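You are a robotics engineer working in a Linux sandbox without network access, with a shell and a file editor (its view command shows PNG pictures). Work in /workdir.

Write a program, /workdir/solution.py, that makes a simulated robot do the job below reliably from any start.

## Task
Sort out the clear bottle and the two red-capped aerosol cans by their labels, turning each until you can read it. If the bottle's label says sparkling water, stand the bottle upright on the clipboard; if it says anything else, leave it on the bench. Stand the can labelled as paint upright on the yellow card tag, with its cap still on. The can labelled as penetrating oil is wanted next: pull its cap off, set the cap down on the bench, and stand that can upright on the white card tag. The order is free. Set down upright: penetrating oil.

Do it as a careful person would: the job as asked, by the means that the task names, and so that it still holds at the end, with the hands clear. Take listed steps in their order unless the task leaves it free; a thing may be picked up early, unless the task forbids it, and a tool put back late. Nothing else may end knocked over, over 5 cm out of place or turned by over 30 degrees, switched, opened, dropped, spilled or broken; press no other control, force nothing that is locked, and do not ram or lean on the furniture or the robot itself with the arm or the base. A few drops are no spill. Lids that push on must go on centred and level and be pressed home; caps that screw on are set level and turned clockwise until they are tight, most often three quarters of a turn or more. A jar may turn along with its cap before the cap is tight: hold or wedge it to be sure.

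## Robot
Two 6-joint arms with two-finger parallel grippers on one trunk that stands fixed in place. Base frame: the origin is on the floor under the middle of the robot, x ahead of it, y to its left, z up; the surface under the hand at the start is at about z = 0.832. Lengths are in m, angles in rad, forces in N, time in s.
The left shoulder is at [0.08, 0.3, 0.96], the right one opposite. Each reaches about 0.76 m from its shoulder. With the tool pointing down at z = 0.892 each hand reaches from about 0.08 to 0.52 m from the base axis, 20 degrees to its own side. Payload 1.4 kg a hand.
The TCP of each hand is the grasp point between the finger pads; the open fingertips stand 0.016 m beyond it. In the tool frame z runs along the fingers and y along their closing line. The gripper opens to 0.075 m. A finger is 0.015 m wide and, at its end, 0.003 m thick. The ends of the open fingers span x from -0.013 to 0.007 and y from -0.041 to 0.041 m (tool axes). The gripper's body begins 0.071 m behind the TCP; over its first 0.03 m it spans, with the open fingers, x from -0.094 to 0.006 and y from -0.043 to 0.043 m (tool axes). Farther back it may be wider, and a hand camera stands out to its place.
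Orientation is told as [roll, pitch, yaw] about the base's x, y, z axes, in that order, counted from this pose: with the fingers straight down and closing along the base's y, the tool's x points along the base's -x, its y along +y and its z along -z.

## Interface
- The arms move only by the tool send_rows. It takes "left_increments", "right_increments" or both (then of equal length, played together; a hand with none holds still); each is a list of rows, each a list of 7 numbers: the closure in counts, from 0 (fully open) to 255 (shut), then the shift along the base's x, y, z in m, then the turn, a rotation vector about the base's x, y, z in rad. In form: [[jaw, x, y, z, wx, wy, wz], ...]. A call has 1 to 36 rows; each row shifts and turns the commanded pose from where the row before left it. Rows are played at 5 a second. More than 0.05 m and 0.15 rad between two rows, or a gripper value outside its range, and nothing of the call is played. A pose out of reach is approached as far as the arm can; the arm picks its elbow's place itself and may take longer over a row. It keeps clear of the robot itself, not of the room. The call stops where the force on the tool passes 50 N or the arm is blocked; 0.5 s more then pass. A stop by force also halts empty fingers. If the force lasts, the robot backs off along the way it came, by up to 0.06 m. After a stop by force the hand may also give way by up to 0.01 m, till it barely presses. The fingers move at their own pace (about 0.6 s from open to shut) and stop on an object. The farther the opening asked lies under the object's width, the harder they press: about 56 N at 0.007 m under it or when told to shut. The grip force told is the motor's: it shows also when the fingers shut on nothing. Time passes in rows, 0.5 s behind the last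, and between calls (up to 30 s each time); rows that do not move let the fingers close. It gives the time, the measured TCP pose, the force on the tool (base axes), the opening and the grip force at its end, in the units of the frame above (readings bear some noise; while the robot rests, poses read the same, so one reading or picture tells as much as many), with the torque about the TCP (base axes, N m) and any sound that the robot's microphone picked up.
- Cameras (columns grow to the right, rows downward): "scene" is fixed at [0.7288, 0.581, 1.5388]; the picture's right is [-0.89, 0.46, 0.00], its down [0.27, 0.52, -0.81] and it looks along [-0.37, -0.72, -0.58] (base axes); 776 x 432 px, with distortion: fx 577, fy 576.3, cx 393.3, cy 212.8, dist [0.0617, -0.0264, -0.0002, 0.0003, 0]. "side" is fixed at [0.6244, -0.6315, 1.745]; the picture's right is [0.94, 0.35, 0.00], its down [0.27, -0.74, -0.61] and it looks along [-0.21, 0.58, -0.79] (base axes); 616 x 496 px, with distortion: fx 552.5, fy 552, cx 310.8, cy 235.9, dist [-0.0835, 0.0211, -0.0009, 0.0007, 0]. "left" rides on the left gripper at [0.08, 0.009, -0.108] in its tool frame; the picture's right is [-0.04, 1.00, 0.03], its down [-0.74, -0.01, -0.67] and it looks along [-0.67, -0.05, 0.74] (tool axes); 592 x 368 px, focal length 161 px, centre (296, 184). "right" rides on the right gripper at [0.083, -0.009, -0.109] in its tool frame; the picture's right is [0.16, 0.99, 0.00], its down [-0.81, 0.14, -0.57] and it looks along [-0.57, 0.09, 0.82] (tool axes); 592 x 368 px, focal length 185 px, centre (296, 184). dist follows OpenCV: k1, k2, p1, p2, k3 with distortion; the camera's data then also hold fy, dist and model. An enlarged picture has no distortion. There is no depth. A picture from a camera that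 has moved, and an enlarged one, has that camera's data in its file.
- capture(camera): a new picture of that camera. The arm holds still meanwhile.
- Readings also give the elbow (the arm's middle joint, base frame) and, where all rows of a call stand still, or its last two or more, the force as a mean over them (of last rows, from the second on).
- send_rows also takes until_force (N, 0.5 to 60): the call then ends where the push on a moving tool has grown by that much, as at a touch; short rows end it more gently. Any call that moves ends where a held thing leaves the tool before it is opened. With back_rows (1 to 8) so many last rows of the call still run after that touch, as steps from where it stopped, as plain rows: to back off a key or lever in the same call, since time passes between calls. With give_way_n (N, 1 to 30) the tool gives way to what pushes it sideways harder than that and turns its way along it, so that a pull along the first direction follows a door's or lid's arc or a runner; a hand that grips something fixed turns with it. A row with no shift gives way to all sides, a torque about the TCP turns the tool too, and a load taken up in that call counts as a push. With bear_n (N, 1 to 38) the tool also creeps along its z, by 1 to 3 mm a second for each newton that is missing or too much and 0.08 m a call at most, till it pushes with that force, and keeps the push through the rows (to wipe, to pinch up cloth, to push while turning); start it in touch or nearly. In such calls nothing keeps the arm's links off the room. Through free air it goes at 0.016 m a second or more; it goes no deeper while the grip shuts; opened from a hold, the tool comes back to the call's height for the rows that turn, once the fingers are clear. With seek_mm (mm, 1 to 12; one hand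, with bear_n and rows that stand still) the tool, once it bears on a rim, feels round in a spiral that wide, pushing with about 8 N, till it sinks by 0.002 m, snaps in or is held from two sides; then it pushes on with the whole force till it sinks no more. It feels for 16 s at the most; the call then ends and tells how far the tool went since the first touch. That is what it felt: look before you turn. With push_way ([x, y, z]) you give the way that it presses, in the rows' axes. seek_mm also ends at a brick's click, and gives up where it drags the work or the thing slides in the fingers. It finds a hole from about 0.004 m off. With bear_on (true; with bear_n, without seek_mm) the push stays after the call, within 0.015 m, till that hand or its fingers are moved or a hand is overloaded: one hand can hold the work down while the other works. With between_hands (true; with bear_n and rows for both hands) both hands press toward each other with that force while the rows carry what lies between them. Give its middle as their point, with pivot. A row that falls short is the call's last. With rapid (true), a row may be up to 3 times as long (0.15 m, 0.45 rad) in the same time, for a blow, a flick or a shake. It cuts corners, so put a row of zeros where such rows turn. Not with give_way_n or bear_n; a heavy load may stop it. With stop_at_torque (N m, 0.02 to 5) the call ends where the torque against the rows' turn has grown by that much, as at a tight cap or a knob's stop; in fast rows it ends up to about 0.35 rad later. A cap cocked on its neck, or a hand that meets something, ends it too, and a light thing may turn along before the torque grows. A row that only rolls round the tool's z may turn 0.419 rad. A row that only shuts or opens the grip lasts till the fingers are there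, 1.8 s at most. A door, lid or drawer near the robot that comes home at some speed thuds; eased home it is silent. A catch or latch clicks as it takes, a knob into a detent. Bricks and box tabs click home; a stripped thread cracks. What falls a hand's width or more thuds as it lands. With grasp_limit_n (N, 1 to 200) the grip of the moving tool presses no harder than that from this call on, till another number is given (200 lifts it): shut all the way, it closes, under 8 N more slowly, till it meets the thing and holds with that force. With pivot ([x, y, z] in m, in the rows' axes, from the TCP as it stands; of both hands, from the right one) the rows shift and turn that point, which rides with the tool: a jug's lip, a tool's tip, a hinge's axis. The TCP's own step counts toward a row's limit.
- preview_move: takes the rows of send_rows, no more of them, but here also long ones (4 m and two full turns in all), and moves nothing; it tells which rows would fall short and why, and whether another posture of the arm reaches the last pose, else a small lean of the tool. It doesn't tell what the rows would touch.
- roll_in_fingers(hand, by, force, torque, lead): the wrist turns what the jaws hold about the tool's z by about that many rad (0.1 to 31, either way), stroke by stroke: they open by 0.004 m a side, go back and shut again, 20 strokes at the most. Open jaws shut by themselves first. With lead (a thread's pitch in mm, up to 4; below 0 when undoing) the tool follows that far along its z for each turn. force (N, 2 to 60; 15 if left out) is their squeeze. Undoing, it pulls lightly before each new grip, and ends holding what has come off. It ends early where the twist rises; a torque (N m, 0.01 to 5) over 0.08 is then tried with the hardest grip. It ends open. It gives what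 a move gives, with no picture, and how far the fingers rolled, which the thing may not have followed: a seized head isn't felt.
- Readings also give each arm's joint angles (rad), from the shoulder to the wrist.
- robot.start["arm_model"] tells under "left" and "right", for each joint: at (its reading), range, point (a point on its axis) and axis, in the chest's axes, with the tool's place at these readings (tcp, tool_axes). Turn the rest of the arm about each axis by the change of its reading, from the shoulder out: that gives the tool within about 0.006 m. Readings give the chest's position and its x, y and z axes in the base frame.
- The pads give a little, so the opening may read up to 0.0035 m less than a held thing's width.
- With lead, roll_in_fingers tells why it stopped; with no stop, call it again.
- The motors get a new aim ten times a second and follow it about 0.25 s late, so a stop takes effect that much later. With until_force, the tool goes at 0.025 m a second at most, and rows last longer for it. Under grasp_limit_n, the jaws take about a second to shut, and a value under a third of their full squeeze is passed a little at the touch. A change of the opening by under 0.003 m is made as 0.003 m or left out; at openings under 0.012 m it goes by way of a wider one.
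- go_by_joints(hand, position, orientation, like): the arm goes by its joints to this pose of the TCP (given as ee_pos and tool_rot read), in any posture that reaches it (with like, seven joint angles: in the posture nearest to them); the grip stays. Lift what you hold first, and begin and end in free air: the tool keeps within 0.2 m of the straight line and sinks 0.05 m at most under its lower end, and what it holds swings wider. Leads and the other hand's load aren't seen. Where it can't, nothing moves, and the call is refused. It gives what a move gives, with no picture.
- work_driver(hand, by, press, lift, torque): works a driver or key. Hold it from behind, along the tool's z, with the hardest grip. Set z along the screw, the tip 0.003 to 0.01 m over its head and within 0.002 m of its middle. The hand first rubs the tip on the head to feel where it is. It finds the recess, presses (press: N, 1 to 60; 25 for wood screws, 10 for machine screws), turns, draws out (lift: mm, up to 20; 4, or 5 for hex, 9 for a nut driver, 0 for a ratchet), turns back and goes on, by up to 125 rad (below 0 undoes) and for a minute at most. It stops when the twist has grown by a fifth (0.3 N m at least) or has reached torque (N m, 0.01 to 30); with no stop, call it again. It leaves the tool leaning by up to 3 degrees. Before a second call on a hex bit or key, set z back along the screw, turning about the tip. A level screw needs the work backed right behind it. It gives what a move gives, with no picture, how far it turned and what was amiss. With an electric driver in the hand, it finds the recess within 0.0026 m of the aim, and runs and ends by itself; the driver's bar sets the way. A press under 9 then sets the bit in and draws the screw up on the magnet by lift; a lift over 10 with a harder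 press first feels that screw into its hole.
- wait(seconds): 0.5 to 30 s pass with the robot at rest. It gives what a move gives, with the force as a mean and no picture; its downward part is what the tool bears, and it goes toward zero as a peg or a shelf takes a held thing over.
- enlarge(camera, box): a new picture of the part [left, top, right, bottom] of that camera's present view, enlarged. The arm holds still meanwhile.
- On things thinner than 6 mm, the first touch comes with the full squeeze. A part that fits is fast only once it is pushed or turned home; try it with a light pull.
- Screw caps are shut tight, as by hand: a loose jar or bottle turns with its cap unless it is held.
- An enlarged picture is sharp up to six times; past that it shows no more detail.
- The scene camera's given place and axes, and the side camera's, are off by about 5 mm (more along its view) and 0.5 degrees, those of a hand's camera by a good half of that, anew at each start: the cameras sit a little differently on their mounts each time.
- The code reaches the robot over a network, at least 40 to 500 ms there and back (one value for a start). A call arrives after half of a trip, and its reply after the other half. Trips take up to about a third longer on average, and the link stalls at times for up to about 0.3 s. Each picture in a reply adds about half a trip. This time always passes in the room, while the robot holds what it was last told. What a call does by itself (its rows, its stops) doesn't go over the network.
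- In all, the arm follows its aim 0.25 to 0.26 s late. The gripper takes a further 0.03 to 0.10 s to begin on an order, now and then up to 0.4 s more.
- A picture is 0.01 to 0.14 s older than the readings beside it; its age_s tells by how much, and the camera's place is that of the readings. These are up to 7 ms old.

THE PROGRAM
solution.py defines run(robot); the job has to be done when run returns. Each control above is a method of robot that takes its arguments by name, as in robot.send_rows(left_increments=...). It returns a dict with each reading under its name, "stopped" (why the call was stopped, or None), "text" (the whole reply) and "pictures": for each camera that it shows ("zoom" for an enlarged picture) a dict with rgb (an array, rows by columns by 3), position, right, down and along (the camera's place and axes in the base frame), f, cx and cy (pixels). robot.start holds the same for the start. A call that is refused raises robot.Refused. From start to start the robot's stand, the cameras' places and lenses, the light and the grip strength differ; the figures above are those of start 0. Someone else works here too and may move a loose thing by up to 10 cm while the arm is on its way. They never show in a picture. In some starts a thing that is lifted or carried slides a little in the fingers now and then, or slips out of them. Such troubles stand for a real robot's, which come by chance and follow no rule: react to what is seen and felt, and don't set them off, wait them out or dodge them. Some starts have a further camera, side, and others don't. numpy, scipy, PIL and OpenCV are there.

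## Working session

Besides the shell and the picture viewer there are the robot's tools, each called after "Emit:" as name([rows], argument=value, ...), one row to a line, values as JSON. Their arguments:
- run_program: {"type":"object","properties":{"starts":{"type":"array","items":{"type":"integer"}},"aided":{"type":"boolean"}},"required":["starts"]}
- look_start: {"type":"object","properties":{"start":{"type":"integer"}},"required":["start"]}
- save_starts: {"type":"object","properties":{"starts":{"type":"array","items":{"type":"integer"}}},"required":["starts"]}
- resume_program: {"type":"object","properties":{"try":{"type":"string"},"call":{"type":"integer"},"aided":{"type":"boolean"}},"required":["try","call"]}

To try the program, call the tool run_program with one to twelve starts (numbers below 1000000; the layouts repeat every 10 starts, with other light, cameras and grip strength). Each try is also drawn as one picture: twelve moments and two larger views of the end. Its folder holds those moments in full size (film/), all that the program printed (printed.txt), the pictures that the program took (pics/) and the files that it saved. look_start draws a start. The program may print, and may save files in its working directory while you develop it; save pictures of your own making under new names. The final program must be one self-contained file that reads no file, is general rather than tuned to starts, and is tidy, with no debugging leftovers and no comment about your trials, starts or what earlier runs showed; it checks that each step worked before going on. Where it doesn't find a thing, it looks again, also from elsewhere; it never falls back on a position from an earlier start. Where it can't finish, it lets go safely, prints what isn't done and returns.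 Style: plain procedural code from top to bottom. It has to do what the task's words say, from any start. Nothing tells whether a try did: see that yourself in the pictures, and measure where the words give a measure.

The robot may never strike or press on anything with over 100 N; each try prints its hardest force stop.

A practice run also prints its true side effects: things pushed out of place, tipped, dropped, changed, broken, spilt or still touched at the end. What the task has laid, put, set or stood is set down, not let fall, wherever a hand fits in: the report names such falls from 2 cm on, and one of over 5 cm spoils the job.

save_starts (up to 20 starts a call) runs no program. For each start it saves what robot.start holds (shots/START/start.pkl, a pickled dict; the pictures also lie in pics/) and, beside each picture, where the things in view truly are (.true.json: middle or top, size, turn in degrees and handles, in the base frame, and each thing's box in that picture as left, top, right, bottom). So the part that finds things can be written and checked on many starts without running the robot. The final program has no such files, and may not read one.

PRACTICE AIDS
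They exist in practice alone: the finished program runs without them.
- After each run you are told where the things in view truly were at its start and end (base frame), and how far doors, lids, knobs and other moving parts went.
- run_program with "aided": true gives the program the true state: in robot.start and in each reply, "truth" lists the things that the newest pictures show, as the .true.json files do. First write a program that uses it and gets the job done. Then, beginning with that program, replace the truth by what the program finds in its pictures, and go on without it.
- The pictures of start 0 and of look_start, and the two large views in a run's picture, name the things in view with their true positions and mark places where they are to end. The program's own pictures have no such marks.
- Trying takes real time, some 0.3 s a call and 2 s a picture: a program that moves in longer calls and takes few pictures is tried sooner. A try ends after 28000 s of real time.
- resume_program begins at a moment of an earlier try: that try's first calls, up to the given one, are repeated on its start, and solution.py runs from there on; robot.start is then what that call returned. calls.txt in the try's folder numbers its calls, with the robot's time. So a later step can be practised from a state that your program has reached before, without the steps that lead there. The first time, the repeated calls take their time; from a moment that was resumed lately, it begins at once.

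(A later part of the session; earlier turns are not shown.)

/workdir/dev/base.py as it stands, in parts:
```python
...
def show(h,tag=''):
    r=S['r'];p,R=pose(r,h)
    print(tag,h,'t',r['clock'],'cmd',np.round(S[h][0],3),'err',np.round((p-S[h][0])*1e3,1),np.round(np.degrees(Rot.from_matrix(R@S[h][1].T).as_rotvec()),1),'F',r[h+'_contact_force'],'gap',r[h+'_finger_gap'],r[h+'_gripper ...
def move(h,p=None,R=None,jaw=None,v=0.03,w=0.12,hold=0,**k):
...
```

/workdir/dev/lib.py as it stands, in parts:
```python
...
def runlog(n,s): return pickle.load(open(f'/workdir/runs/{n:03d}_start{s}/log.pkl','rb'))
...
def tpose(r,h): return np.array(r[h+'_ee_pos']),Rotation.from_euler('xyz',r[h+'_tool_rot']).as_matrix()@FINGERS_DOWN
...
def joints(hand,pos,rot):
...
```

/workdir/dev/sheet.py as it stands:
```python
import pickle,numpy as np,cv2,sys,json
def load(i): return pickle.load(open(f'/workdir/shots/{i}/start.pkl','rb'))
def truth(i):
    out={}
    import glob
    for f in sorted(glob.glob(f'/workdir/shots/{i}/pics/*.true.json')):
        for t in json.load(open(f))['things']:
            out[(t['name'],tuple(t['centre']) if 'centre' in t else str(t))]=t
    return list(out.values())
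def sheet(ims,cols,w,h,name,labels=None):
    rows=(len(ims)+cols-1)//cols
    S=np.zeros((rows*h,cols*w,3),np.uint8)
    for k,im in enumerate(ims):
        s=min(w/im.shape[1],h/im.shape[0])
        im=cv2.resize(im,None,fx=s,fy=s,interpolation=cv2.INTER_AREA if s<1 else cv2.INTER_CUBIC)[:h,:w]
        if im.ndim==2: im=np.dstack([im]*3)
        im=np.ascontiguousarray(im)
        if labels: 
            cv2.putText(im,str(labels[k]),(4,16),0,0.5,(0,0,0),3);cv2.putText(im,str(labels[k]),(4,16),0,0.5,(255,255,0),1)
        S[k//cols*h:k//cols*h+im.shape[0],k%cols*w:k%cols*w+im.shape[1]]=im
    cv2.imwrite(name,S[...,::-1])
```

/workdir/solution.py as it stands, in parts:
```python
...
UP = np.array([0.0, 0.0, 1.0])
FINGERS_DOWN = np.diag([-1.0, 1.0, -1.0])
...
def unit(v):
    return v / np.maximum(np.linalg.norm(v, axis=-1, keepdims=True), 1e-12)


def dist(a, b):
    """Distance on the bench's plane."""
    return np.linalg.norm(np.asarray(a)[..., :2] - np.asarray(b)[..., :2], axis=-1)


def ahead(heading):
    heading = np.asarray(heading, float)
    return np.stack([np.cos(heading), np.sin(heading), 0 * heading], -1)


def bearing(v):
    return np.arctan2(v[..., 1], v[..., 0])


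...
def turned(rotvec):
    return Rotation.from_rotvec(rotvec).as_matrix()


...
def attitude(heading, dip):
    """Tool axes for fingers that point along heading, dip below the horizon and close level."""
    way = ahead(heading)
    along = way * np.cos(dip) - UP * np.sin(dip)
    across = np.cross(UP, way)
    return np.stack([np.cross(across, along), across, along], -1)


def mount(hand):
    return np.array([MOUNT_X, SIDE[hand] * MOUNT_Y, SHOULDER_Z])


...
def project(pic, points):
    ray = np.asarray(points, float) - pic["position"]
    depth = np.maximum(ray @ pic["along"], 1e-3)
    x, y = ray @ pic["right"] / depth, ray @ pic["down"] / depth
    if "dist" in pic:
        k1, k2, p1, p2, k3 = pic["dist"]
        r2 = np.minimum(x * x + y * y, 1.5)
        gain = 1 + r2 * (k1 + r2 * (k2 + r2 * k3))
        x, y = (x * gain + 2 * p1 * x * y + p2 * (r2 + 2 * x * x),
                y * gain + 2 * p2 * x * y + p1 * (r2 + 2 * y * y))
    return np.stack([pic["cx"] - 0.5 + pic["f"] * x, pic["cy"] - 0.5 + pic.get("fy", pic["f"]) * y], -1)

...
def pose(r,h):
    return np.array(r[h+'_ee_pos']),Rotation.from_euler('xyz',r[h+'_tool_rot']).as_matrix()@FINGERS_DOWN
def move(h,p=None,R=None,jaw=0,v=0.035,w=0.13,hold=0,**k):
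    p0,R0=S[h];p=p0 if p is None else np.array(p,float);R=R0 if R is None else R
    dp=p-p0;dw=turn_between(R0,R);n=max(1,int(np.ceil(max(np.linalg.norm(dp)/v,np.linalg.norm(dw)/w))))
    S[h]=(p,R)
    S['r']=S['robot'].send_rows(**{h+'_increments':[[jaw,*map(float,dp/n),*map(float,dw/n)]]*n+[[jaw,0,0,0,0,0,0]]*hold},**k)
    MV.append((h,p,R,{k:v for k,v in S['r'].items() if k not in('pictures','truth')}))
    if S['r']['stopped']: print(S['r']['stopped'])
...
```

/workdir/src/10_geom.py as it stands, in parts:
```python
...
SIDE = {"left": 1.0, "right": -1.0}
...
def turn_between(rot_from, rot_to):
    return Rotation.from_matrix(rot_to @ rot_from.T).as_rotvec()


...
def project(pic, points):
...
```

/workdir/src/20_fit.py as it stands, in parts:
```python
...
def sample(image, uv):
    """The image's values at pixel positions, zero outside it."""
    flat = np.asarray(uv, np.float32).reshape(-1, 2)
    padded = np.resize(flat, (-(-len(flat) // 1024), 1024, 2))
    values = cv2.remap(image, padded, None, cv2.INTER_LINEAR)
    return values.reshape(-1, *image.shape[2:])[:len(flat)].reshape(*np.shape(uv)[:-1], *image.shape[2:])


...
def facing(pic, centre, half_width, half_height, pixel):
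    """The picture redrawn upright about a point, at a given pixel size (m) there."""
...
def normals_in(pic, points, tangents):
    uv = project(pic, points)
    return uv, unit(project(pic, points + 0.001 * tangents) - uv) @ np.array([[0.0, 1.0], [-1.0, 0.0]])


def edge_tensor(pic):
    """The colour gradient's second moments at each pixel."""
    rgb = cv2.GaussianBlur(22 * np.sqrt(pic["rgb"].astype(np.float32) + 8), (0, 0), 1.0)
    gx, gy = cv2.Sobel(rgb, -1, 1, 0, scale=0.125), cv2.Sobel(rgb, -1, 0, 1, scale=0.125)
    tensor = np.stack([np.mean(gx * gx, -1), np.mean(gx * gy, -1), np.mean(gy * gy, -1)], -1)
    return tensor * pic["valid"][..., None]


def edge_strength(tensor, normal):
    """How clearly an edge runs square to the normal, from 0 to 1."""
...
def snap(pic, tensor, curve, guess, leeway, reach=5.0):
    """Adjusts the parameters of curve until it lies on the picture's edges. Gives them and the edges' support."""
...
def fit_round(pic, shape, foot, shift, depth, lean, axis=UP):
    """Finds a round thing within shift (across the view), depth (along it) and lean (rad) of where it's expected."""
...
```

```bash
cd /workdir/dev; python3 -c "
from lib import *
for s,h in ((21,'right'),(28,'left')):
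  L,MV=runlog(4,s);q0=None
  for hh,p,R,r in MV:
    if hh!=h: continue
    q=joints(h,p,R);pm,Rm=tpose(r,h);m=joints(h,pm,Rm)
    print(np.int32(p*1e3),np.int32(np.rint((pm-p)*1e3)),np.degrees(turn_between(R,Rm)),np.int32((m-q)*1e3), np.int32(np.sign(q-q0)) if q0 is not None else '',r[h+'_contact_force']);q0=q
"
```

```text
[ 367 -302  984] [ 0  1 -5] [-0.   0.8 -0.1] [ 3 11  8 -5  0  4]  [0.1, -1.4, -3.4]
[ 200 -270 1090] [ 3 -2  1] [-0.  -0.4 -0.6] [-22   4  -1  -7   7  -9] [ 1 -1  1 -1  1 -1] [0.2, 2.8, 2.7]
[ 200 -270 1090] [ 2 -2  2] [ 0.2 -0.6 -0.4] [-26  -1  -1  -5  15 -12] [0 0 0 0 0 0] [-0.2, 1.6, 1.2]
[ 200 -270 1090] [ 1 -3  1] [ 0.1 -0.5 -0.5] [-33  -1   0  -4  17 -17] [0 0 0 0 0 0] [0.5, 1.7, -0.4]
[ 353 -118 1147] [-1 -2  4] [ 0.2  0.1 -0.4] [  0  -5 -11  15  -5   5] [ 1  1  1 -1 -1  1] [0.6, 0.0, 3.4]
[ 353 -118  947] [1 0 2] [ 0.3 -0.1 -0.1] [-3 -1 -2  0  2  3] [ 0  1  1 -1  0  0] [-0.5, 0.3, 3.6]
[ 383 -100  947] [-3 -1 -4] [-0.2  0.7 -0. ] [ 1 -4  9  8 -1  3] [ 1  1 -1 -1 -1  1] [-5.1, -4.1, 1.4]
[ 353 -118  947] [3 2 6] [ 0.7 -0.8 -0. ] [  0   2 -10 -10   0   3] [-1 -1  1  1  1 -1] [2.7, 2.1, -0.4]
[ 353 -118 1147] [ 2 -1 -2] [ 0.3 -0.2 -0. ] [-10  -2  13 -15  10   0] [ 0 -1 -1  1  0  0] [-2.3, -1.0, -3.9]
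[ 200 -270 1090] [ 2  4 -2] [ 0.1  0.2 -0.1] [ 51   1  10 -14 -35  40] [-1 -1 -1  1  1 -1] [0.8, -1.5, -5.0]
[276 300 985] [ 0  0 -5] [ 0.   0.7 -0. ] [  1  11  12 -12   0   1]  [0.0, -1.0, -2.3]
[ 200  270 1090] [-1  0 -1] [-0.1  0.3 -0. ] [ 3 -1  3  4 -4  2] [-1 -1  1 -1 -1  1] [0.6, 2.7, 2.5]
[ 200  270 1090] [-1  0 -1] [-0.1  0.2 -0. ] [ 7 -2  3  2 -6  4] [0 0 0 0 0 0] [-0.3, -0.9, 1.2]
[ 200  270 1090] [-1  1 -1] [-0.   0.2  0.1] [ 7 -2  3  1 -4  3] [0 0 0 0 0 0] [-0.2, 0.1, 0.8]
[ 444  307 1138] [-2 -1 -3] [-0.1  0.2 -0.5] [ -3 -11  19  -5  -6   1] [-1  1 -1 -1  1 -1] [-3.7, 3.2, -4.7]
[444 307 938] [0 0 3] [-0.3 -0.2 -0.2] [  0 -15  -1  12  -5  -2] [ 0  1  1 -1  0  0] [0.2, -1.3, 2.5]
[470 331 938] [-4  0 -2] [-0.1  0.3  0.2] [-1 -9 10 11  3 -8] [ 1  1 -1 -1 -1  1] [-4.0, 0.4, 1.6]
[444 307 938] [ 4 -1 -1] [-0.2  0.  -0.3] [  3  14 -11  -5 -10   3] [-1 -1  1  1  1 -1] [5.1, -0.9, -2.4]
[ 444  307 1138] [ 0 -2 -4] [-0.1  0.3 -0.4] [-2  0 11 -4 -5 -3] [ 0 -1 -1  1  0  0] [-3.3, 4.0, -4.5]
[ 200  270 1090] [ 1 -2 -2] [-0.1  0.3 -0.3] [-19   2   6  -5   8 -12] [ 1 -1  1  1 -1  1] [0.7, -1.6, -2.7]
[ 458  164 1138] [-3  2  2] [ 0.3  0.3 -0.2] [  0 -12   2  11  -2   5] [-1  1 -1 -1  1 -1] [-3.5, 6.5, -5.0]
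[458 164 938] [ 2 -1  4] [-0.3 -0.6 -0. ] [ 0  0 -7 -8  0  4] [ 0  1  1 -1  0  0] [0.0, -0.8, 1.7]
[489 180 938] [-3  1 -1] [ 0.3 -0.1  0.2] [-4 -6 14 -6  8  0] [ 1  1 -1 -1 -1  1] [-3.4, 0.5, 1.1]
[458 164 938] [ 3  0 -1] [ 0.1  0.1 -0.2] [  4  10  -5 -12  -7  11] [-1 -1  1  1  1 -1] [3.1, 0.0, -1.4]
[ 458  164 1138] [ 1  0 -3] [ 0.3  0.2 -0.3] [  2  -1  14 -18  -6  12] [ 0 -1 -1  1  0  0] [-2.9, 6.1, -5.2]
[ 200  270 1090] [ 1  1 -2] [0.  0.6 0.1] [ 17   6   3   1 -11  10] [ 1 -1  1  1 -1  1] [-0.8, -3.7, -0.6]
```

```bash
cd /workdir/dev; python3 -c "
from lib import *
y=np.arange(-.075,.07501,.00025);z=np.arange(.03,-.07,-.00025)
Y,Z=np.meshgrid(y,z);P=np.stack([Y*0,Y,Z],-1);A=[];G=[]
for i in range(20):
    s=load(i)
    for h in SIDE:
        p=s['pictures'][h];t,R=tpose(s,h)
        a=sample(p['rgb'],project(p,t+P@R.T)).astype(np.float32);A.append(a)
        b=cv2.GaussianBlur(np.sqrt(a),(0,0),2);g=np.sqrt(sum((x**2).sum(2) for x in np.gradient(b,axis=(0,1))));G.append((g/(g+.3)).astype(np.float32))
ref=np.mean(G,0)
for it in range(4):
    ref=(ref+ref[:,::-1])/2;sh=[]
    for g in G:
        m=cv2.matchTemplate(g,ref[25:280,40:-40],cv2.TM_CCOEFF_NORMED)[:51];r,c=np.unravel_index(m.argmax(),m.shape);sh.append((25-r,40-c))
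    sh=np.array(sh);sh[:,0]-=int(round(sh[:,0].mean()))
    ref=np.mean([np.roll(g,s,(0,1)) for g,s in zip(G,sh)],0)
print(sh.T/4)
ref=(ref+ref[:,::-1])/2
from scipy.signal import find_peaks
for zz in np.arange(.02,-.045,-.004):
    r=ref[np.argmin(abs(z-zz)),300:];k,_=find_peaks(r,prominence=.12);print(round(zz*1e3),y[300+k]*1e3,end='; ')
im=np.mean([np.roll(g,s,(0,1)) for g,s in zip(A,sh)],0)
cv2.imwrite('../view/a.png',np.hstack([im[...,::-1]*1.5,np.dstack([ref*300]*3)]))
"
```

```text
[[-1.8 -1.5  1.5 -1.   0.  -1.2 -1.5  0.5 -4.2 -5.2  4.5  6.5 -5.8 -3.5  1.8  1.8 -2.2  3.2  5.5 -2.   0.2 -3.5  0.8  6.5  2.8 -3.8 -3.2  2.2  4.8 -1.  -5.2  6.5  0.  -2.5  0.8 -4.2  2.   1.   2.8
  -2.2]
 [-2.  -2.5 -2.8  0.8 -1.2  0.8 -1.  -2.8 -0.2  1.5 -1.2 -3.8 -3.5  6.  -0.2  2.  -3.8  0.  -0.8 -1.2 -2.8  2.8  1.  -1.8  2.2  2.2 -5.   0.2  3.  -1.  -2.5 -1.2 -2.2  1.8 -0.5  1.8 -2.2  1.8  3.
   1. ]]
20 [43.5]; 16 [37.8 44.3]; 12 [36.3 45. ]; 8 [34.8 45.5]; 4 [33.8 46.3]; 0 [33.  46.8]; -4 [32.  47.8]; -8 [31.3 49. ]; -12 [30.8 50.5]; -16 [29.8 41.8 52.3]; -20 [29.  41.8 54. ]; -24 [28.3 42.  55.8]; -28 [27.5 42.3 57.3]; -32 [26.8 42.8 59. ]; -36 [26.  43.3 60.8]; -40 [25.5 43.8 62.5]; -44 [24.5 43.5 64. ]; [ WARN:0@2.510] global loadsave.cpp:1063 imwrite_ Unsupported depth image for selected encoder is fallbacked to CV_8U.
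```

View /workdir/view/a.png

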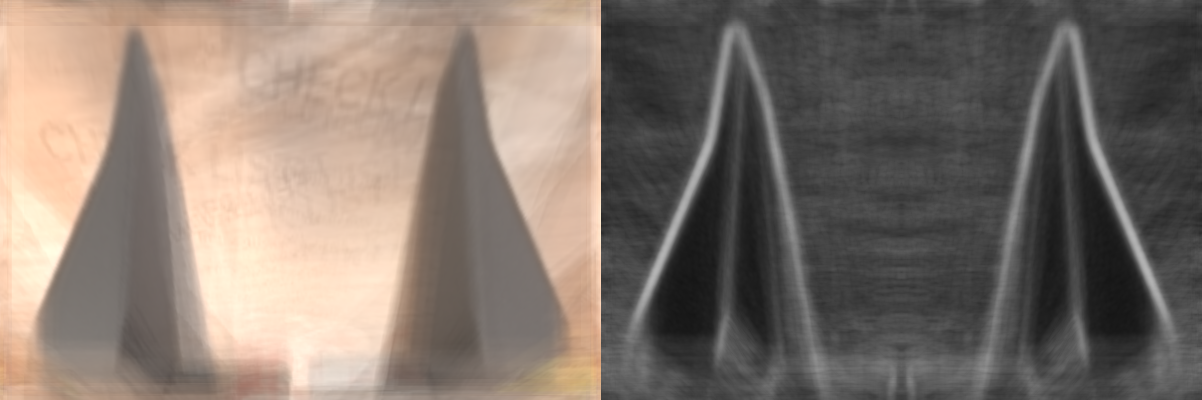

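```bash
cd /workdir; cat > src/30_move.py <<'E'

# ---------------------------------------------------------------- moving the hands and taking pictures

OPEN, SHUT = 0, 255
# Outline of one open finger as the hand's camera sees it (tool frame).
FINGER_EDGES = [[(0.0007, 0.0375, 0.015), (-0.0064, 0.0375, 0.0171), (-0.0112, 0.0375, 0.0148),
                 (-0.0159, 0.0375, 0.0115), (-0.024, 0.0375, 0.006)],
                [(0.006, 0.0403, 0.0106), (0.006, 0.0422, -0.0005), (0.006, 0.0443, -0.0116),
                 (0.006, 0.0468, -0.0191), (0.006, 0.0523, -0.032), (0.006, 0.0579, -0.045)],
                [(0.006, 0.0377, 0.0152), (0.006, 0.0389, 0.0152)]]


def reading(cell, hand):
    reply = cell["reply"]
    return (np.array(reply[hand + "_ee_pos"]),
            Rotation.from_euler("xyz", reply[hand + "_tool_rot"]).as_matrix() @ FINGERS_DOWN)


def tool(cell, hand):
    """The tool's pose: its reading, corrected by what the hand's camera has shown."""
    pos, rot = reading(cell, hand)
    return pos + cell["offset"][hand], rot @ cell["trim"][hand]


def gap(cell, hand):
    return cell["reply"][hand + "_finger_gap"]


def play(cell, hand, steps, **options):
    """Sends rows of shifts and turns. Tells whether they all ran."""
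    rows = [[cell["jaw"][hand], *map(float, step)] for step in steps]
    for first in range(0, len(rows), 36):
        cell["reply"] = cell["robot"].send_rows(**{hand + "_increments": rows[first:first + 36]}, **options)
        if cell["reply"]["stopped"]:
            return False
    return True


def move(cell, hand, pos, rot=None, speed=0.15, **options):
    """A straight move that starts and ends softly."""
    here, axes = tool(cell, hand)
    step = np.r_[pos - here, np.zeros(3) if rot is None else turn_between(axes, rot)]
    count = int(5 * max(np.linalg.norm(step[:3]), 0.25 * np.linalg.norm(step[3:])) / speed) + 2
    shares = np.r_[0.5, np.ones(count - 2), 0.5] / (count - 1)
    return play(cell, hand, shares[:, None] * step, **options)


def move_exactly(cell, hand, pos, rot, speed=0.08, within=0.003):
    """Moves, and makes up for what the soft joints leave short."""
    for _ in range(3):
        if not move(cell, hand, pos, rot, speed):
            return False
        if np.linalg.norm(tool(cell, hand)[0] - pos) < within:
            break
    return True


def set_jaws(cell, hand, jaw, **options):
    cell["jaw"][hand] = jaw
    play(cell, hand, np.zeros((4, 6)), **options)


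def corrected(cell, camera, pic):
    """A hand's picture with the corrections of the hand's pose and of the camera's seat."""
    if camera not in SIDE:
        return pic
    (read_pos, read_rot), (pos, rot) = reading(cell, camera), tool(cell, camera)
    twist = rot @ read_rot.T
    return dict(pic, position=pos + twist @ (pic["position"] - read_pos) + rot @ cell["seat"][camera],
                **{key: twist @ pic[key] for key in ("right", "down", "along")})


def lens(cell, camera):
    """The camera's data as it stands now, without a new picture."""
    pic = cell["robot"].start["pictures"][camera]
    if camera not in SIDE:
        return pic
    (start_pos, start_rot), (pos, rot) = reading({"reply": cell["robot"].start}, camera), reading(cell, camera)
    twist = rot @ start_rot.T
    return corrected(cell, camera, dict(pic, position=pos + twist @ (pic["position"] - start_pos),
                                        **{key: twist @ pic[key] for key in ("right", "down", "along")}))


def picture(cell, camera):
    return corrected(cell, camera, cell["robot"].capture(camera=camera)["pictures"][camera])


def close_up(cell, camera, foot, radius, low, high):
    """An enlarged picture of an upright cylinder, or None where that is out of view."""
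    view = lens(cell, camera)
    uv = project(view, [foot + radius * ahead(k * np.pi / 4) + z * UP for k in range(8) for z in (low, high)])
    first, last = np.maximum(uv.min(0), 0), np.minimum(uv.max(0), view["rgb"].shape[1::-1])
    if np.any(last - first < 12):
        return None
    reply = cell["robot"].enlarge(camera=camera, box=[int(v) for v in (*first, *last)])
    return corrected(cell, camera, reply["pictures"]["zoom"])


def camera_seat(pic, pos, rot):
    """From a picture of the open fingers: how far the camera sits off its told place, and the fit's support."""
    corners = [np.array(edge) * [1, side, 1] for edge in FINGER_EDGES for side in (1, -1)]
    pieces = [(a + t * (b - a), unit(b - a)) for edge in corners for a, b in zip(edge, edge[1:])
              for t in (0.125, 0.375, 0.625, 0.875)]
    points, tangents = np.moveaxis(np.array(pieces), 1, 0) @ rot.T
    view = facing(pic, pos, 0.09, 0.06, 0.0005)
    tensor = edge_tensor(view)

    def curve(shift):
        return pos + points - rot @ shift, tangents

    def match(shift):
        uv, normal = normals_in(view, *curve(shift))
        return edge_strength(sample(tensor, uv), normal).mean()

    steps = np.arange(-0.01, 0.0101, 0.001)
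    guess = max((rot.T @ (a * view["right"] + b * view["down"]) for a in steps for b in steps), key=match)
    shift, support = snap(view, tensor, curve, guess, [0.006] * 3, 2.0)
    return shift, support.mean()

E
cat > dev/trace.py <<'E'

import pickle, types
_run = run
def run(robot):
    LOG=[];out=open('trace.txt','w')
    def note(*a): out.write(' '.join(str(x) for x in a)+'\n');out.flush()
    globals()['print']=note
    np.set_printoptions(precision=4,suppress=True,linewidth=200)
    import sys
    n=[0,0]
    def wrapped(name):
        def f(**k):
            r=getattr(robot,name)(**k);n[0]+=1
            st=[];fr=sys._getframe(1);cell=None
            while fr and fr.f_code.co_name!='run':
                st.append(fr.f_code.co_name);cell=fr.f_locals.get('cell',cell);fr=fr.f_back
            e=dict(n=n[0],name=name,args=k,stack=st,reply={a:b for a,b in r.items() if a not in('pictures','text')})
            if cell: e['cell']=pickle.loads(pickle.dumps({a:b for a,b in cell.items() if a in('offset','trim','seat','things','places','bench')}))
            if r.get('pictures'):
                n[1]+=1;e['pic']=n[1]
                for c,p in r['pictures'].items():
                    e['file']='%03d_%s.png'%(n[1],c);e['cam']={a:b for a,b in (corrected(cell,k['camera'],p) if cell else p).items() if a!='rgb'}
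                note('  #%d'%n[0],name,k['camera'],e['file'],'<'.join(st[1:4]))
            elif name=='send_rows':
                h='left' if 'left_increments' in k else 'right';rows=np.array(k[h+'_increments'])
                note('  #%d'%n[0],'t%.0f'%r['clock'],h[0],'d',np.int32(np.rint(rows[:,1:4].sum(0)*1e3)).tolist(),'p',np.round(np.array(r[h+'_ee_pos'])*1e3,1).tolist(),'r',np.round(np.degrees(r[h+'_tool_rot']),1).tolist(),'F',r[h+'_contact_force'],'g',r[h+'_finger_gap'],r[h+'_gripper_force'],'<'.join([s for s in st if s not in('play','move','move_exactly')][:2]),r['stopped'] or '',{a:b for a,b in r.items() if 'sound' in a or 'hear' in a or 'short' in a} or '')
            LOG.append(e);return r
        return f
    start=robot.start
    if globals().get('NO_SIDE',lambda s:False)(start): start=dict(start,pictures={c:p for c,p in start['pictures'].items() if c!='side'});note('NO SIDE')
    proxy=types.SimpleNamespace(start=start,Refused=robot.Refused,**{k:wrapped(k) for k in('send_rows','capture','enlarge','wait','preview_move','go_by_joints')})
    try: _run(proxy)
    finally: pickle.dump(LOG,open('log.pkl','wb'))
E
cat > dev/e3.py <<'E'
def sight(cell,hand,thing,wide):
    shape=thing['shape'];pic=close_up(cell,hand,thing['at'],0.05,-0.02,shape['height']+0.02)
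    fit=fit_round(pic,shape,thing['at'],*((0.035,0.03,0.13) if wide else (0.008,0.008,0.03)))
    pos,rot=tool(cell,hand);level=turned(np.cross(fit['axis'],UP));h=(pos[2]-thing['at'][2])
    seen=pos+level@(fit['foot']-pos)
    print('fit',round(fit['score'],2),(seen-thing['at'])*1e3,np.degrees(fit['axis'][:2]))
    if wide is not None:
        cell['trim'][hand]=cell['trim'][hand]@rot.T@level@rot;cell['offset'][hand]=cell['offset'][hand]+thing['at']-seen
        print('lateral',(thing['at']-tool(cell,hand)[0])@rot[:,1]*1e3)
def grab(cell,hand,thing,hd,dip,h,force):
    R=attitude(hd,dip);g=thing['at']+h*UP
    move(cell,hand,g-0.085*ahead(hd)+UP*(0.3-h),R)
    move(cell,hand,g-0.085*ahead(hd),R)
    for k,s in enumerate((0.05,0.028,-0.005)):
        sight(cell,hand,thing,k==0);move(cell,hand,g-s*ahead(hd),R,0.05)
    sight(cell,hand,thing,False)
    set_jaws(cell,hand,SHUT,grasp_limit_n=force);sight(cell,hand,thing,None)
def tr(cell,names):
    print([(t['name'],t['centre'],t['tilt'],t['yaw'],t['foot_top_z']) for t in cell['robot'].capture(camera='scene')['truth'] if t['name'] in names])
def park(cell,h): move(cell,h,np.array([0.24,SIDE[h]*.27,1.10]),attitude(-SIDE[h]*.2,0.85))
def leave(cell,h):
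    set_jaws(cell,h,OPEN);p,R=tool(cell,h);p=p-0.07*ahead(bearing(R[:,2]));move(cell,h,p,speed=0.06);move(cell,h,np.r_[p[:2],1.13]);park(cell,h)
def down(cell,h,n):
    for _ in range(n): play(cell,h,[[0,0,-0.002,0,0,0]]*2)
def run(robot):
    cell=dict(robot=robot,reply=robot.start,jaw={h:0 for h in SIDE},offset={h:np.zeros(3) for h in SIDE},seat={h:np.zeros(3) for h in SIDE},trim={h:np.eye(3) for h in SIDE})
    for h in SIDE:
        print(camera_seat(robot.start['pictures'][h],*tool(cell,h)))
        move(cell,h,tool(cell,h)[0]+[-0.02,0,0.1]);park(cell,h)
        cell['seat'][h],s=camera_seat(picture(cell,h),*tool(cell,h));print(cell['seat'][h],s)
    T={t['name']:np.r_[t['centre'][:2],t['foot_top_z'][0]] for t in robot.start['truth'] if 'size' in t}
    tags=sorted([np.r_[t['centre']] for t in robot.start['truth'] if t['name']=='bundle tag'],key=lambda p:p[0])
    for name,shape,h,goal,hg,force in(('spray can',TALL_CAN,'left',tags[1],0.115,40),('water bottle',BOTTLE,'right',T['clipboard']+[0,0,0.004],0.103,30)):
        th=dict(at=T[name],shape=shape);hd=bearing(T[name]-mount(h))
        grab(cell,h,th,hd,0.27,hg,force);tr(cell,[name])
        move_exactly(cell,h,T[name]+(hg+0.03)*UP,attitude(hd,.27));tr(cell,[name]);th['at']=T[name]+0.03*UP;sight(cell,h,th,None)
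        hd=bearing(goal-mount(h))
        move_exactly(cell,h,goal+(hg+0.03)*UP,attitude(hd,.27));tr(cell,[name]);th['at']=goal+0.03*UP;sight(cell,h,th,None)
        if h=='left': down(cell,h,13)
        else:
            play(cell,h,[[0,0,-0.003,0,0,0]]*5);play(cell,h,[[0,0,-0.002,0,0,0]]*22,until_force=6);print(cell['reply']['text']);play(cell,h,np.zeros((3,6)))
        tr(cell,[name]);leave(cell,h);tr(cell,[name]);print(goal)
    name='penetrating oil can';th=dict(at=T[name],shape=SHORT_CAN);h='left';hd=bearing(T[name]-mount(h))
    grab(cell,h,th,hd,0.27,0.1,40);move_exactly(cell,h,T[name]+0.13*UP,attitude(hd,.27))
    move_exactly(cell,h,tags[0]+0.13*UP,attitude(-0.5,.27));play(cell,h,[[0,0,-0.003,0,0,0]]*5);play(cell,h,[[0,0,-0.002,0,0,0]]*22,until_force=6);leave(cell,h);tr(cell,[name]);print(tags[0])
    th['at']=tags[0]
    grab(cell,'right',th,np.radians(103),0.22,0.097,60)
    down(cell,'right',3)
    grab(cell,'left',th,np.radians(-70),0.8,0.155,30)
    for c in('scene','side'): close_up(cell,c,th['at'],0.1,0,0.25)
    for _ in range(14):
        play(cell,'left',[[0,0,0.003,0,0,0]]*2);r=cell['reply'];print('      R',r['right_ee_pos'],r['right_contact_force'],[(t['centre'],t['tilt']) for t in r['truth'] if t['name'] in(name,'lid') and dist(t['centre'],tags[0])<0.05])
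    for c in('scene','side'): close_up(cell,c,th['at'],0.1,0,0.25)
    picture(cell,'left');picture(cell,'right')
    p,R=tool(cell,'left');move(cell,'left',p-0.08*ahead(bearing(R[:,2])))
    move_exactly(cell,'left',T[name]+0.1*UP,attitude(0,0.8));move_exactly(cell,'left',T[name]+0.05*UP,attitude(0,0.8));down(cell,'left',9);tr(cell,['lid'])
    for c in('scene','side'): close_up(cell,c,T[name],0.1,0,0.15)
    leave(cell,'left');leave(cell,'right');tr(cell,[name,'lid'])
    for c in('scene','side','left','right'): close_up(cell,c,th['at'],0.05,0,0.2)
E
cat src/*.py dev/e3.py dev/trace.py > solution.py
```

```text
(no output)
```

Emit:
run_program(starts=[22], aided=true)

```text
start 22: the program ran to its end; ended at 225 s after 177 calls; force stops 0; side effects: tag was pushed out of place; picture: runs/005_start22/film.png
truly, at the start (base frame, m): water bottle middle [0.475, -0.022, 0.948], turned 20.0 degrees; clipboard middle [0.526, -0.255, 0.85], turned 80.0 degrees; spray can middle [0.548, 0.194, 0.931], turned 175.0 degrees; bundle tag middle [0.653, 0.013, 0.842], turned 92.0 degrees; penetrating oil can middle [0.505, 0.336, 0.922], turned 1.0 degrees; bundle tag middle [0.418, 0.134, 0.842], turned 92.0 degrees; lid middle [0.505, 0.336, 0.994], turned 1.0 degrees; lid middle [0.548, 0.194, 1.014], turned 175.0 degrees; thin straight rod middle bend middle [0.598, 0.319, 0.844], turned to 0.0 degrees (shut 0.0, open 50.0); thin straight rod inner bend middle [0.598, 0.331, 0.844], turned to 0.0 degrees (shut 0.0, open 50.0); thin straight rod leg middle [0.603, 0.21, 0.844], turned to 0.0 degrees (shut 0.0, open 50.0); thin straight rod middle [0.594, 0.428, 0.844], turned 2.0 degrees; rusty thin straight rod middle bend middle [0.634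, 0.314, 0.844], turned to -0.0 degrees (shut 0.0, open 50.0); rusty thin straight rod outer bend middle [0.634, 0.302, 0.844], turned to -0.0 degrees (shut 0.0, open 50.0); rusty thin straight rod inner bend middle [0.633, 0.326, 0.844], turned to -0.0 degrees (shut 0.0, open 50.0); lid middle [0.475, -0.022, 1.051], turned 20.0 degrees
truly, at the end (base frame, m): water bottle middle [0.532, -0.25, 0.952], turned -8.0 degrees; clipboard middle [0.526, -0.255, 0.85], turned 80.0 degrees; spray can middle [0.665, 0.011, 0.931], turned 166.0 degrees; bundle tag middle [0.696, -0.059, 0.842], turned 114.0 degrees; penetrating oil can middle [0.444, 0.13, 0.923], turned -33.0 degrees; bundle tag middle [0.444, 0.125, 0.842], turned 92.0 degrees; lid middle [0.532, -0.25, 1.055], turned -8.0 degrees; lid middle [0.546, 0.325, 0.864], turned 31.0 degrees; thin straight rod outer bend middle [0.603, 0.307, 0.844], turned to -0.0 degrees (shut 0.0, open 50.0); thin straight rod middle bend middle [0.601, 0.319, 0.844], turned to -0.0 degrees (shut 0.0, open 50.0); thin straight rod inner bend middle [0.6, 0.331, 0.844], turned to -0.0 degrees (shut 0.0, open 50.0); thin straight rod leg middle [0.613, 0.211, 0.844], turned to -0.0 degrees (shut 0.0, open 50.0); thin straight rod middle [0.589, 0.428, 0.845], turned 6.0 degrees
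truly, parts that move: thin straight rod middle bend turns from 0 (shut) to 50 (open) degrees: 0 at the start, 0 to 0 on the way, -0 at the end; thin straight rod inner bend turns from 0 (shut) to 50 (open) degrees: 0 at the start, 0 to 0 on the way, -0 at the end; thin straight rod leg turns from 0 (shut) to 50 (open) degrees: 0 at the start, 0 to 0 on the way, -0 at the end; rusty thin straight rod middle bend turns from 0 (shut) to 50 (open) degrees: -0 at the start, -0 to -0 on the way, -0 at the end; rusty thin straight rod outer bend turns from 0 (shut) to 50 (open) degrees: -0 at the start, -0 to -0 on the way, -0 at the end; rusty thin straight rod inner bend turns from 0 (shut) to 50 (open) degrees: -0 at the start, -0 to -0 on the way, -0 at the end; rusty thin straight rod leg turns from 0 (shut) to 50 (open) degrees: -0 at the start, -0 to -0 on the way, -0 at the end; thin straight rod leg turns from 0 (shut) to 50 (open) degrees: 0 at the start, 0 to 0 on the way, 0 at the end
```

```bash
cd /workdir && wc -l src/* dev/*.py && cat src/10_geom.py
```

```text
  112 src/10_geom.py
  196 src/20_fit.py
  119 src/30_move.py
   44 dev/base.py
   28 dev/e1.py
   51 dev/e2.py
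   59 dev/e3.py
   31 dev/lib.py
   21 dev/ov.py
   21 dev/sheet.py
   17 dev/t1.py
   18 dev/t2.py
   31 dev/t3.py
   33 dev/trace.py
  781 total
import cv2
import numpy as np
from scipy.spatial.transform import Rotation

SIDE = {"left": 1.0, "right": -1.0}
UP = np.array([0.0, 0.0, 1.0])
FINGERS_DOWN = np.diag([-1.0, 1.0, -1.0])

# The arm: place of the first joint, link lengths (m) and the kink in the forearm (rad).
MOUNT_X, MOUNT_Y, SHOULDER_OUT, SHOULDER_Z = 0.06, 0.3, 0.02, 0.96
UPPER_ARM, FOREARM, WRIST_LINK, HAND_LENGTH, TCP_OFFSET, KINK = 0.264, 0.2522, 0.0741, 0.1661, 0.0442, 0.24
# Balls (x, y, z, radius in the tool frame) that cover the open hand and its camera.
HAND_BALLS = np.array(
    [[x, s * y, z, r] for s in (1, -1) for x, y, z, r in (
        (-0.003, 0.039, 0.010, 0.008), (-0.010, 0.040, -0.012, 0.013), (-0.012, 0.044, -0.038, 0.016),
        (-0.006, 0.050, -0.063, 0.015), (-0.045, 0.046, -0.060, 0.018), (-0.085, 0.046, -0.065, 0.013),
        (-0.020, 0.025, -0.090, 0.026), (-0.070, 0.025, -0.090, 0.026))]
    + [[-0.044, 0, -0.125, 0.035], [-0.044, 0, -0.166, 0.042], [0.03, 0, -0.112, 0.015], [0.085, 0, -0.114, 0.025]])


# ---------------------------------------------------------------- geometry

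def unit(v):
    return v / np.maximum(np.linalg.norm(v, axis=-1, keepdims=True), 1e-12)


def dist(a, b):
    """Distance on the bench's plane."""
    return np.linalg.norm(np.asarray(a)[..., :2] - np.asarray(b)[..., :2], axis=-1)


def ahead(heading):
    heading = np.asarray(heading, float)
    return np.stack([np.cos(heading), np.sin(heading), 0 * heading], -1)


def bearing(v):
    return np.arctan2(v[..., 1], v[..., 0])


def wrap(angle):
    return (angle + np.pi) % (2 * np.pi) - np.pi


def turned(rotvec):
    return Rotation.from_rotvec(rotvec).as_matrix()


def turn_between(rot_from, rot_to):
    return Rotation.from_matrix(rot_to @ rot_from.T).as_rotvec()


def attitude(heading, dip):
    """Tool axes for fingers that point along heading, dip below the horizon and close level."""
    way = ahead(heading)
    along = way * np.cos(dip) - UP * np.sin(dip)
    across = np.cross(UP, way)
    return np.stack([np.cross(across, along), across, along], -1)


def mount(hand):
    return np.array([MOUNT_X, SIDE[hand] * MOUNT_Y, SHOULDER_Z])


def posture(hand, pos, rot):
    """For tool poses: the angle left to the nearest joint limit, and balls that cover hand and forearm."""
    along = rot[..., 2]
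    wrist = pos - TCP_OFFSET * rot[..., 0] - HAND_LENGTH * along
    out = ahead(bearing(wrist - mount(hand)))
    across = np.cross(UP, out)
    sideways = np.sum(along * across, -1)
    link = unit(along - sideways[..., None] * across)
    knuckle = wrist - WRIST_LINK * link
    shoulder = mount(hand) + SHOULDER_OUT * out
    far, high = np.sum((knuckle - shoulder) * out, -1), knuckle[..., 2] - SHOULDER_Z
    span = np.hypot(far, high)
    bend = np.arccos(np.clip((span ** 2 - UPPER_ARM ** 2 - FOREARM ** 2) / (2 * UPPER_ARM * FOREARM), -1, 1))
    lean = np.arctan2(far, high) - np.arctan2(FOREARM * np.sin(bend), UPPER_ARM + FOREARM * np.cos(bend))
    nod = wrap(np.arctan2(np.sum(link * out, -1), link[..., 2]) - lean - bend - KINK)
    crown = np.cross(link, across)
    roll = np.arccos(np.clip(-np.sum(crown * rot[..., 0], -1), -1, 1))
    slack = np.min([bend - 0.35, 3.05 - KINK - bend, lean + 1.2, 1.53 - np.abs(nod),
                    1.53 - np.abs(np.arcsin(np.clip(sideways, -1, 1))), 2.05 - roll], axis=0)
    elbow = shoulder + UPPER_ARM * (np.sin(lean)[..., None] * out + np.cos(lean)[..., None] * UP)
    arm = np.stack([wrist + 0.06 * crown] + [knuckle + t * (elbow - knuckle) for t in (0, 0.25, 0.5, 0.75, 1)], -2)
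    centres = np.concatenate([pos[..., None, :] + HAND_BALLS[:, :3] @ np.swapaxes(rot, -1, -2), arm], -2)
    return slack, centres, np.r_[HAND_BALLS[:, 3], 0.042, 0.052, 0.045, 0.045, 0.045, 0.065]


def clearance(centres, radii, things):
    """The least gap between the balls and the standing things."""
    gap = np.full(centres.shape[:-2], 1.0)
    for thing in things:
        beside = dist(centres, thing["at"]) - thing["shape"]["radius"] - thing.get("doubt", 0.0)
        above = centres[..., 2] - thing["at"][2] - thing["shape"]["height"]
        apart = np.where(above > 0, np.hypot(np.maximum(beside, 0), above), beside)
        gap = np.minimum(gap, np.min(apart - radii, -1))
    return gap


def project(pic, points):
    ray = np.asarray(points, float) - pic["position"]
    depth = np.maximum(ray @ pic["along"], 1e-3)
    x, y = ray @ pic["right"] / depth, ray @ pic["down"] / depth
    if "dist" in pic:
        k1, k2, p1, p2, k3 = pic["dist"]
        r2 = np.minimum(x * x + y * y, 1.5)
        gain = 1 + r2 * (k1 + r2 * (k2 + r2 * k3))
        x, y = (x * gain + 2 * p1 * x * y + p2 * (r2 + 2 * x * x),
                y * gain + 2 * p2 * x * y + p1 * (r2 + 2 * y * y))
    return np.stack([pic["cx"] - 0.5 + pic["f"] * x, pic["cy"] - 0.5 + pic.get("fy", pic["f"]) * y], -1)
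```

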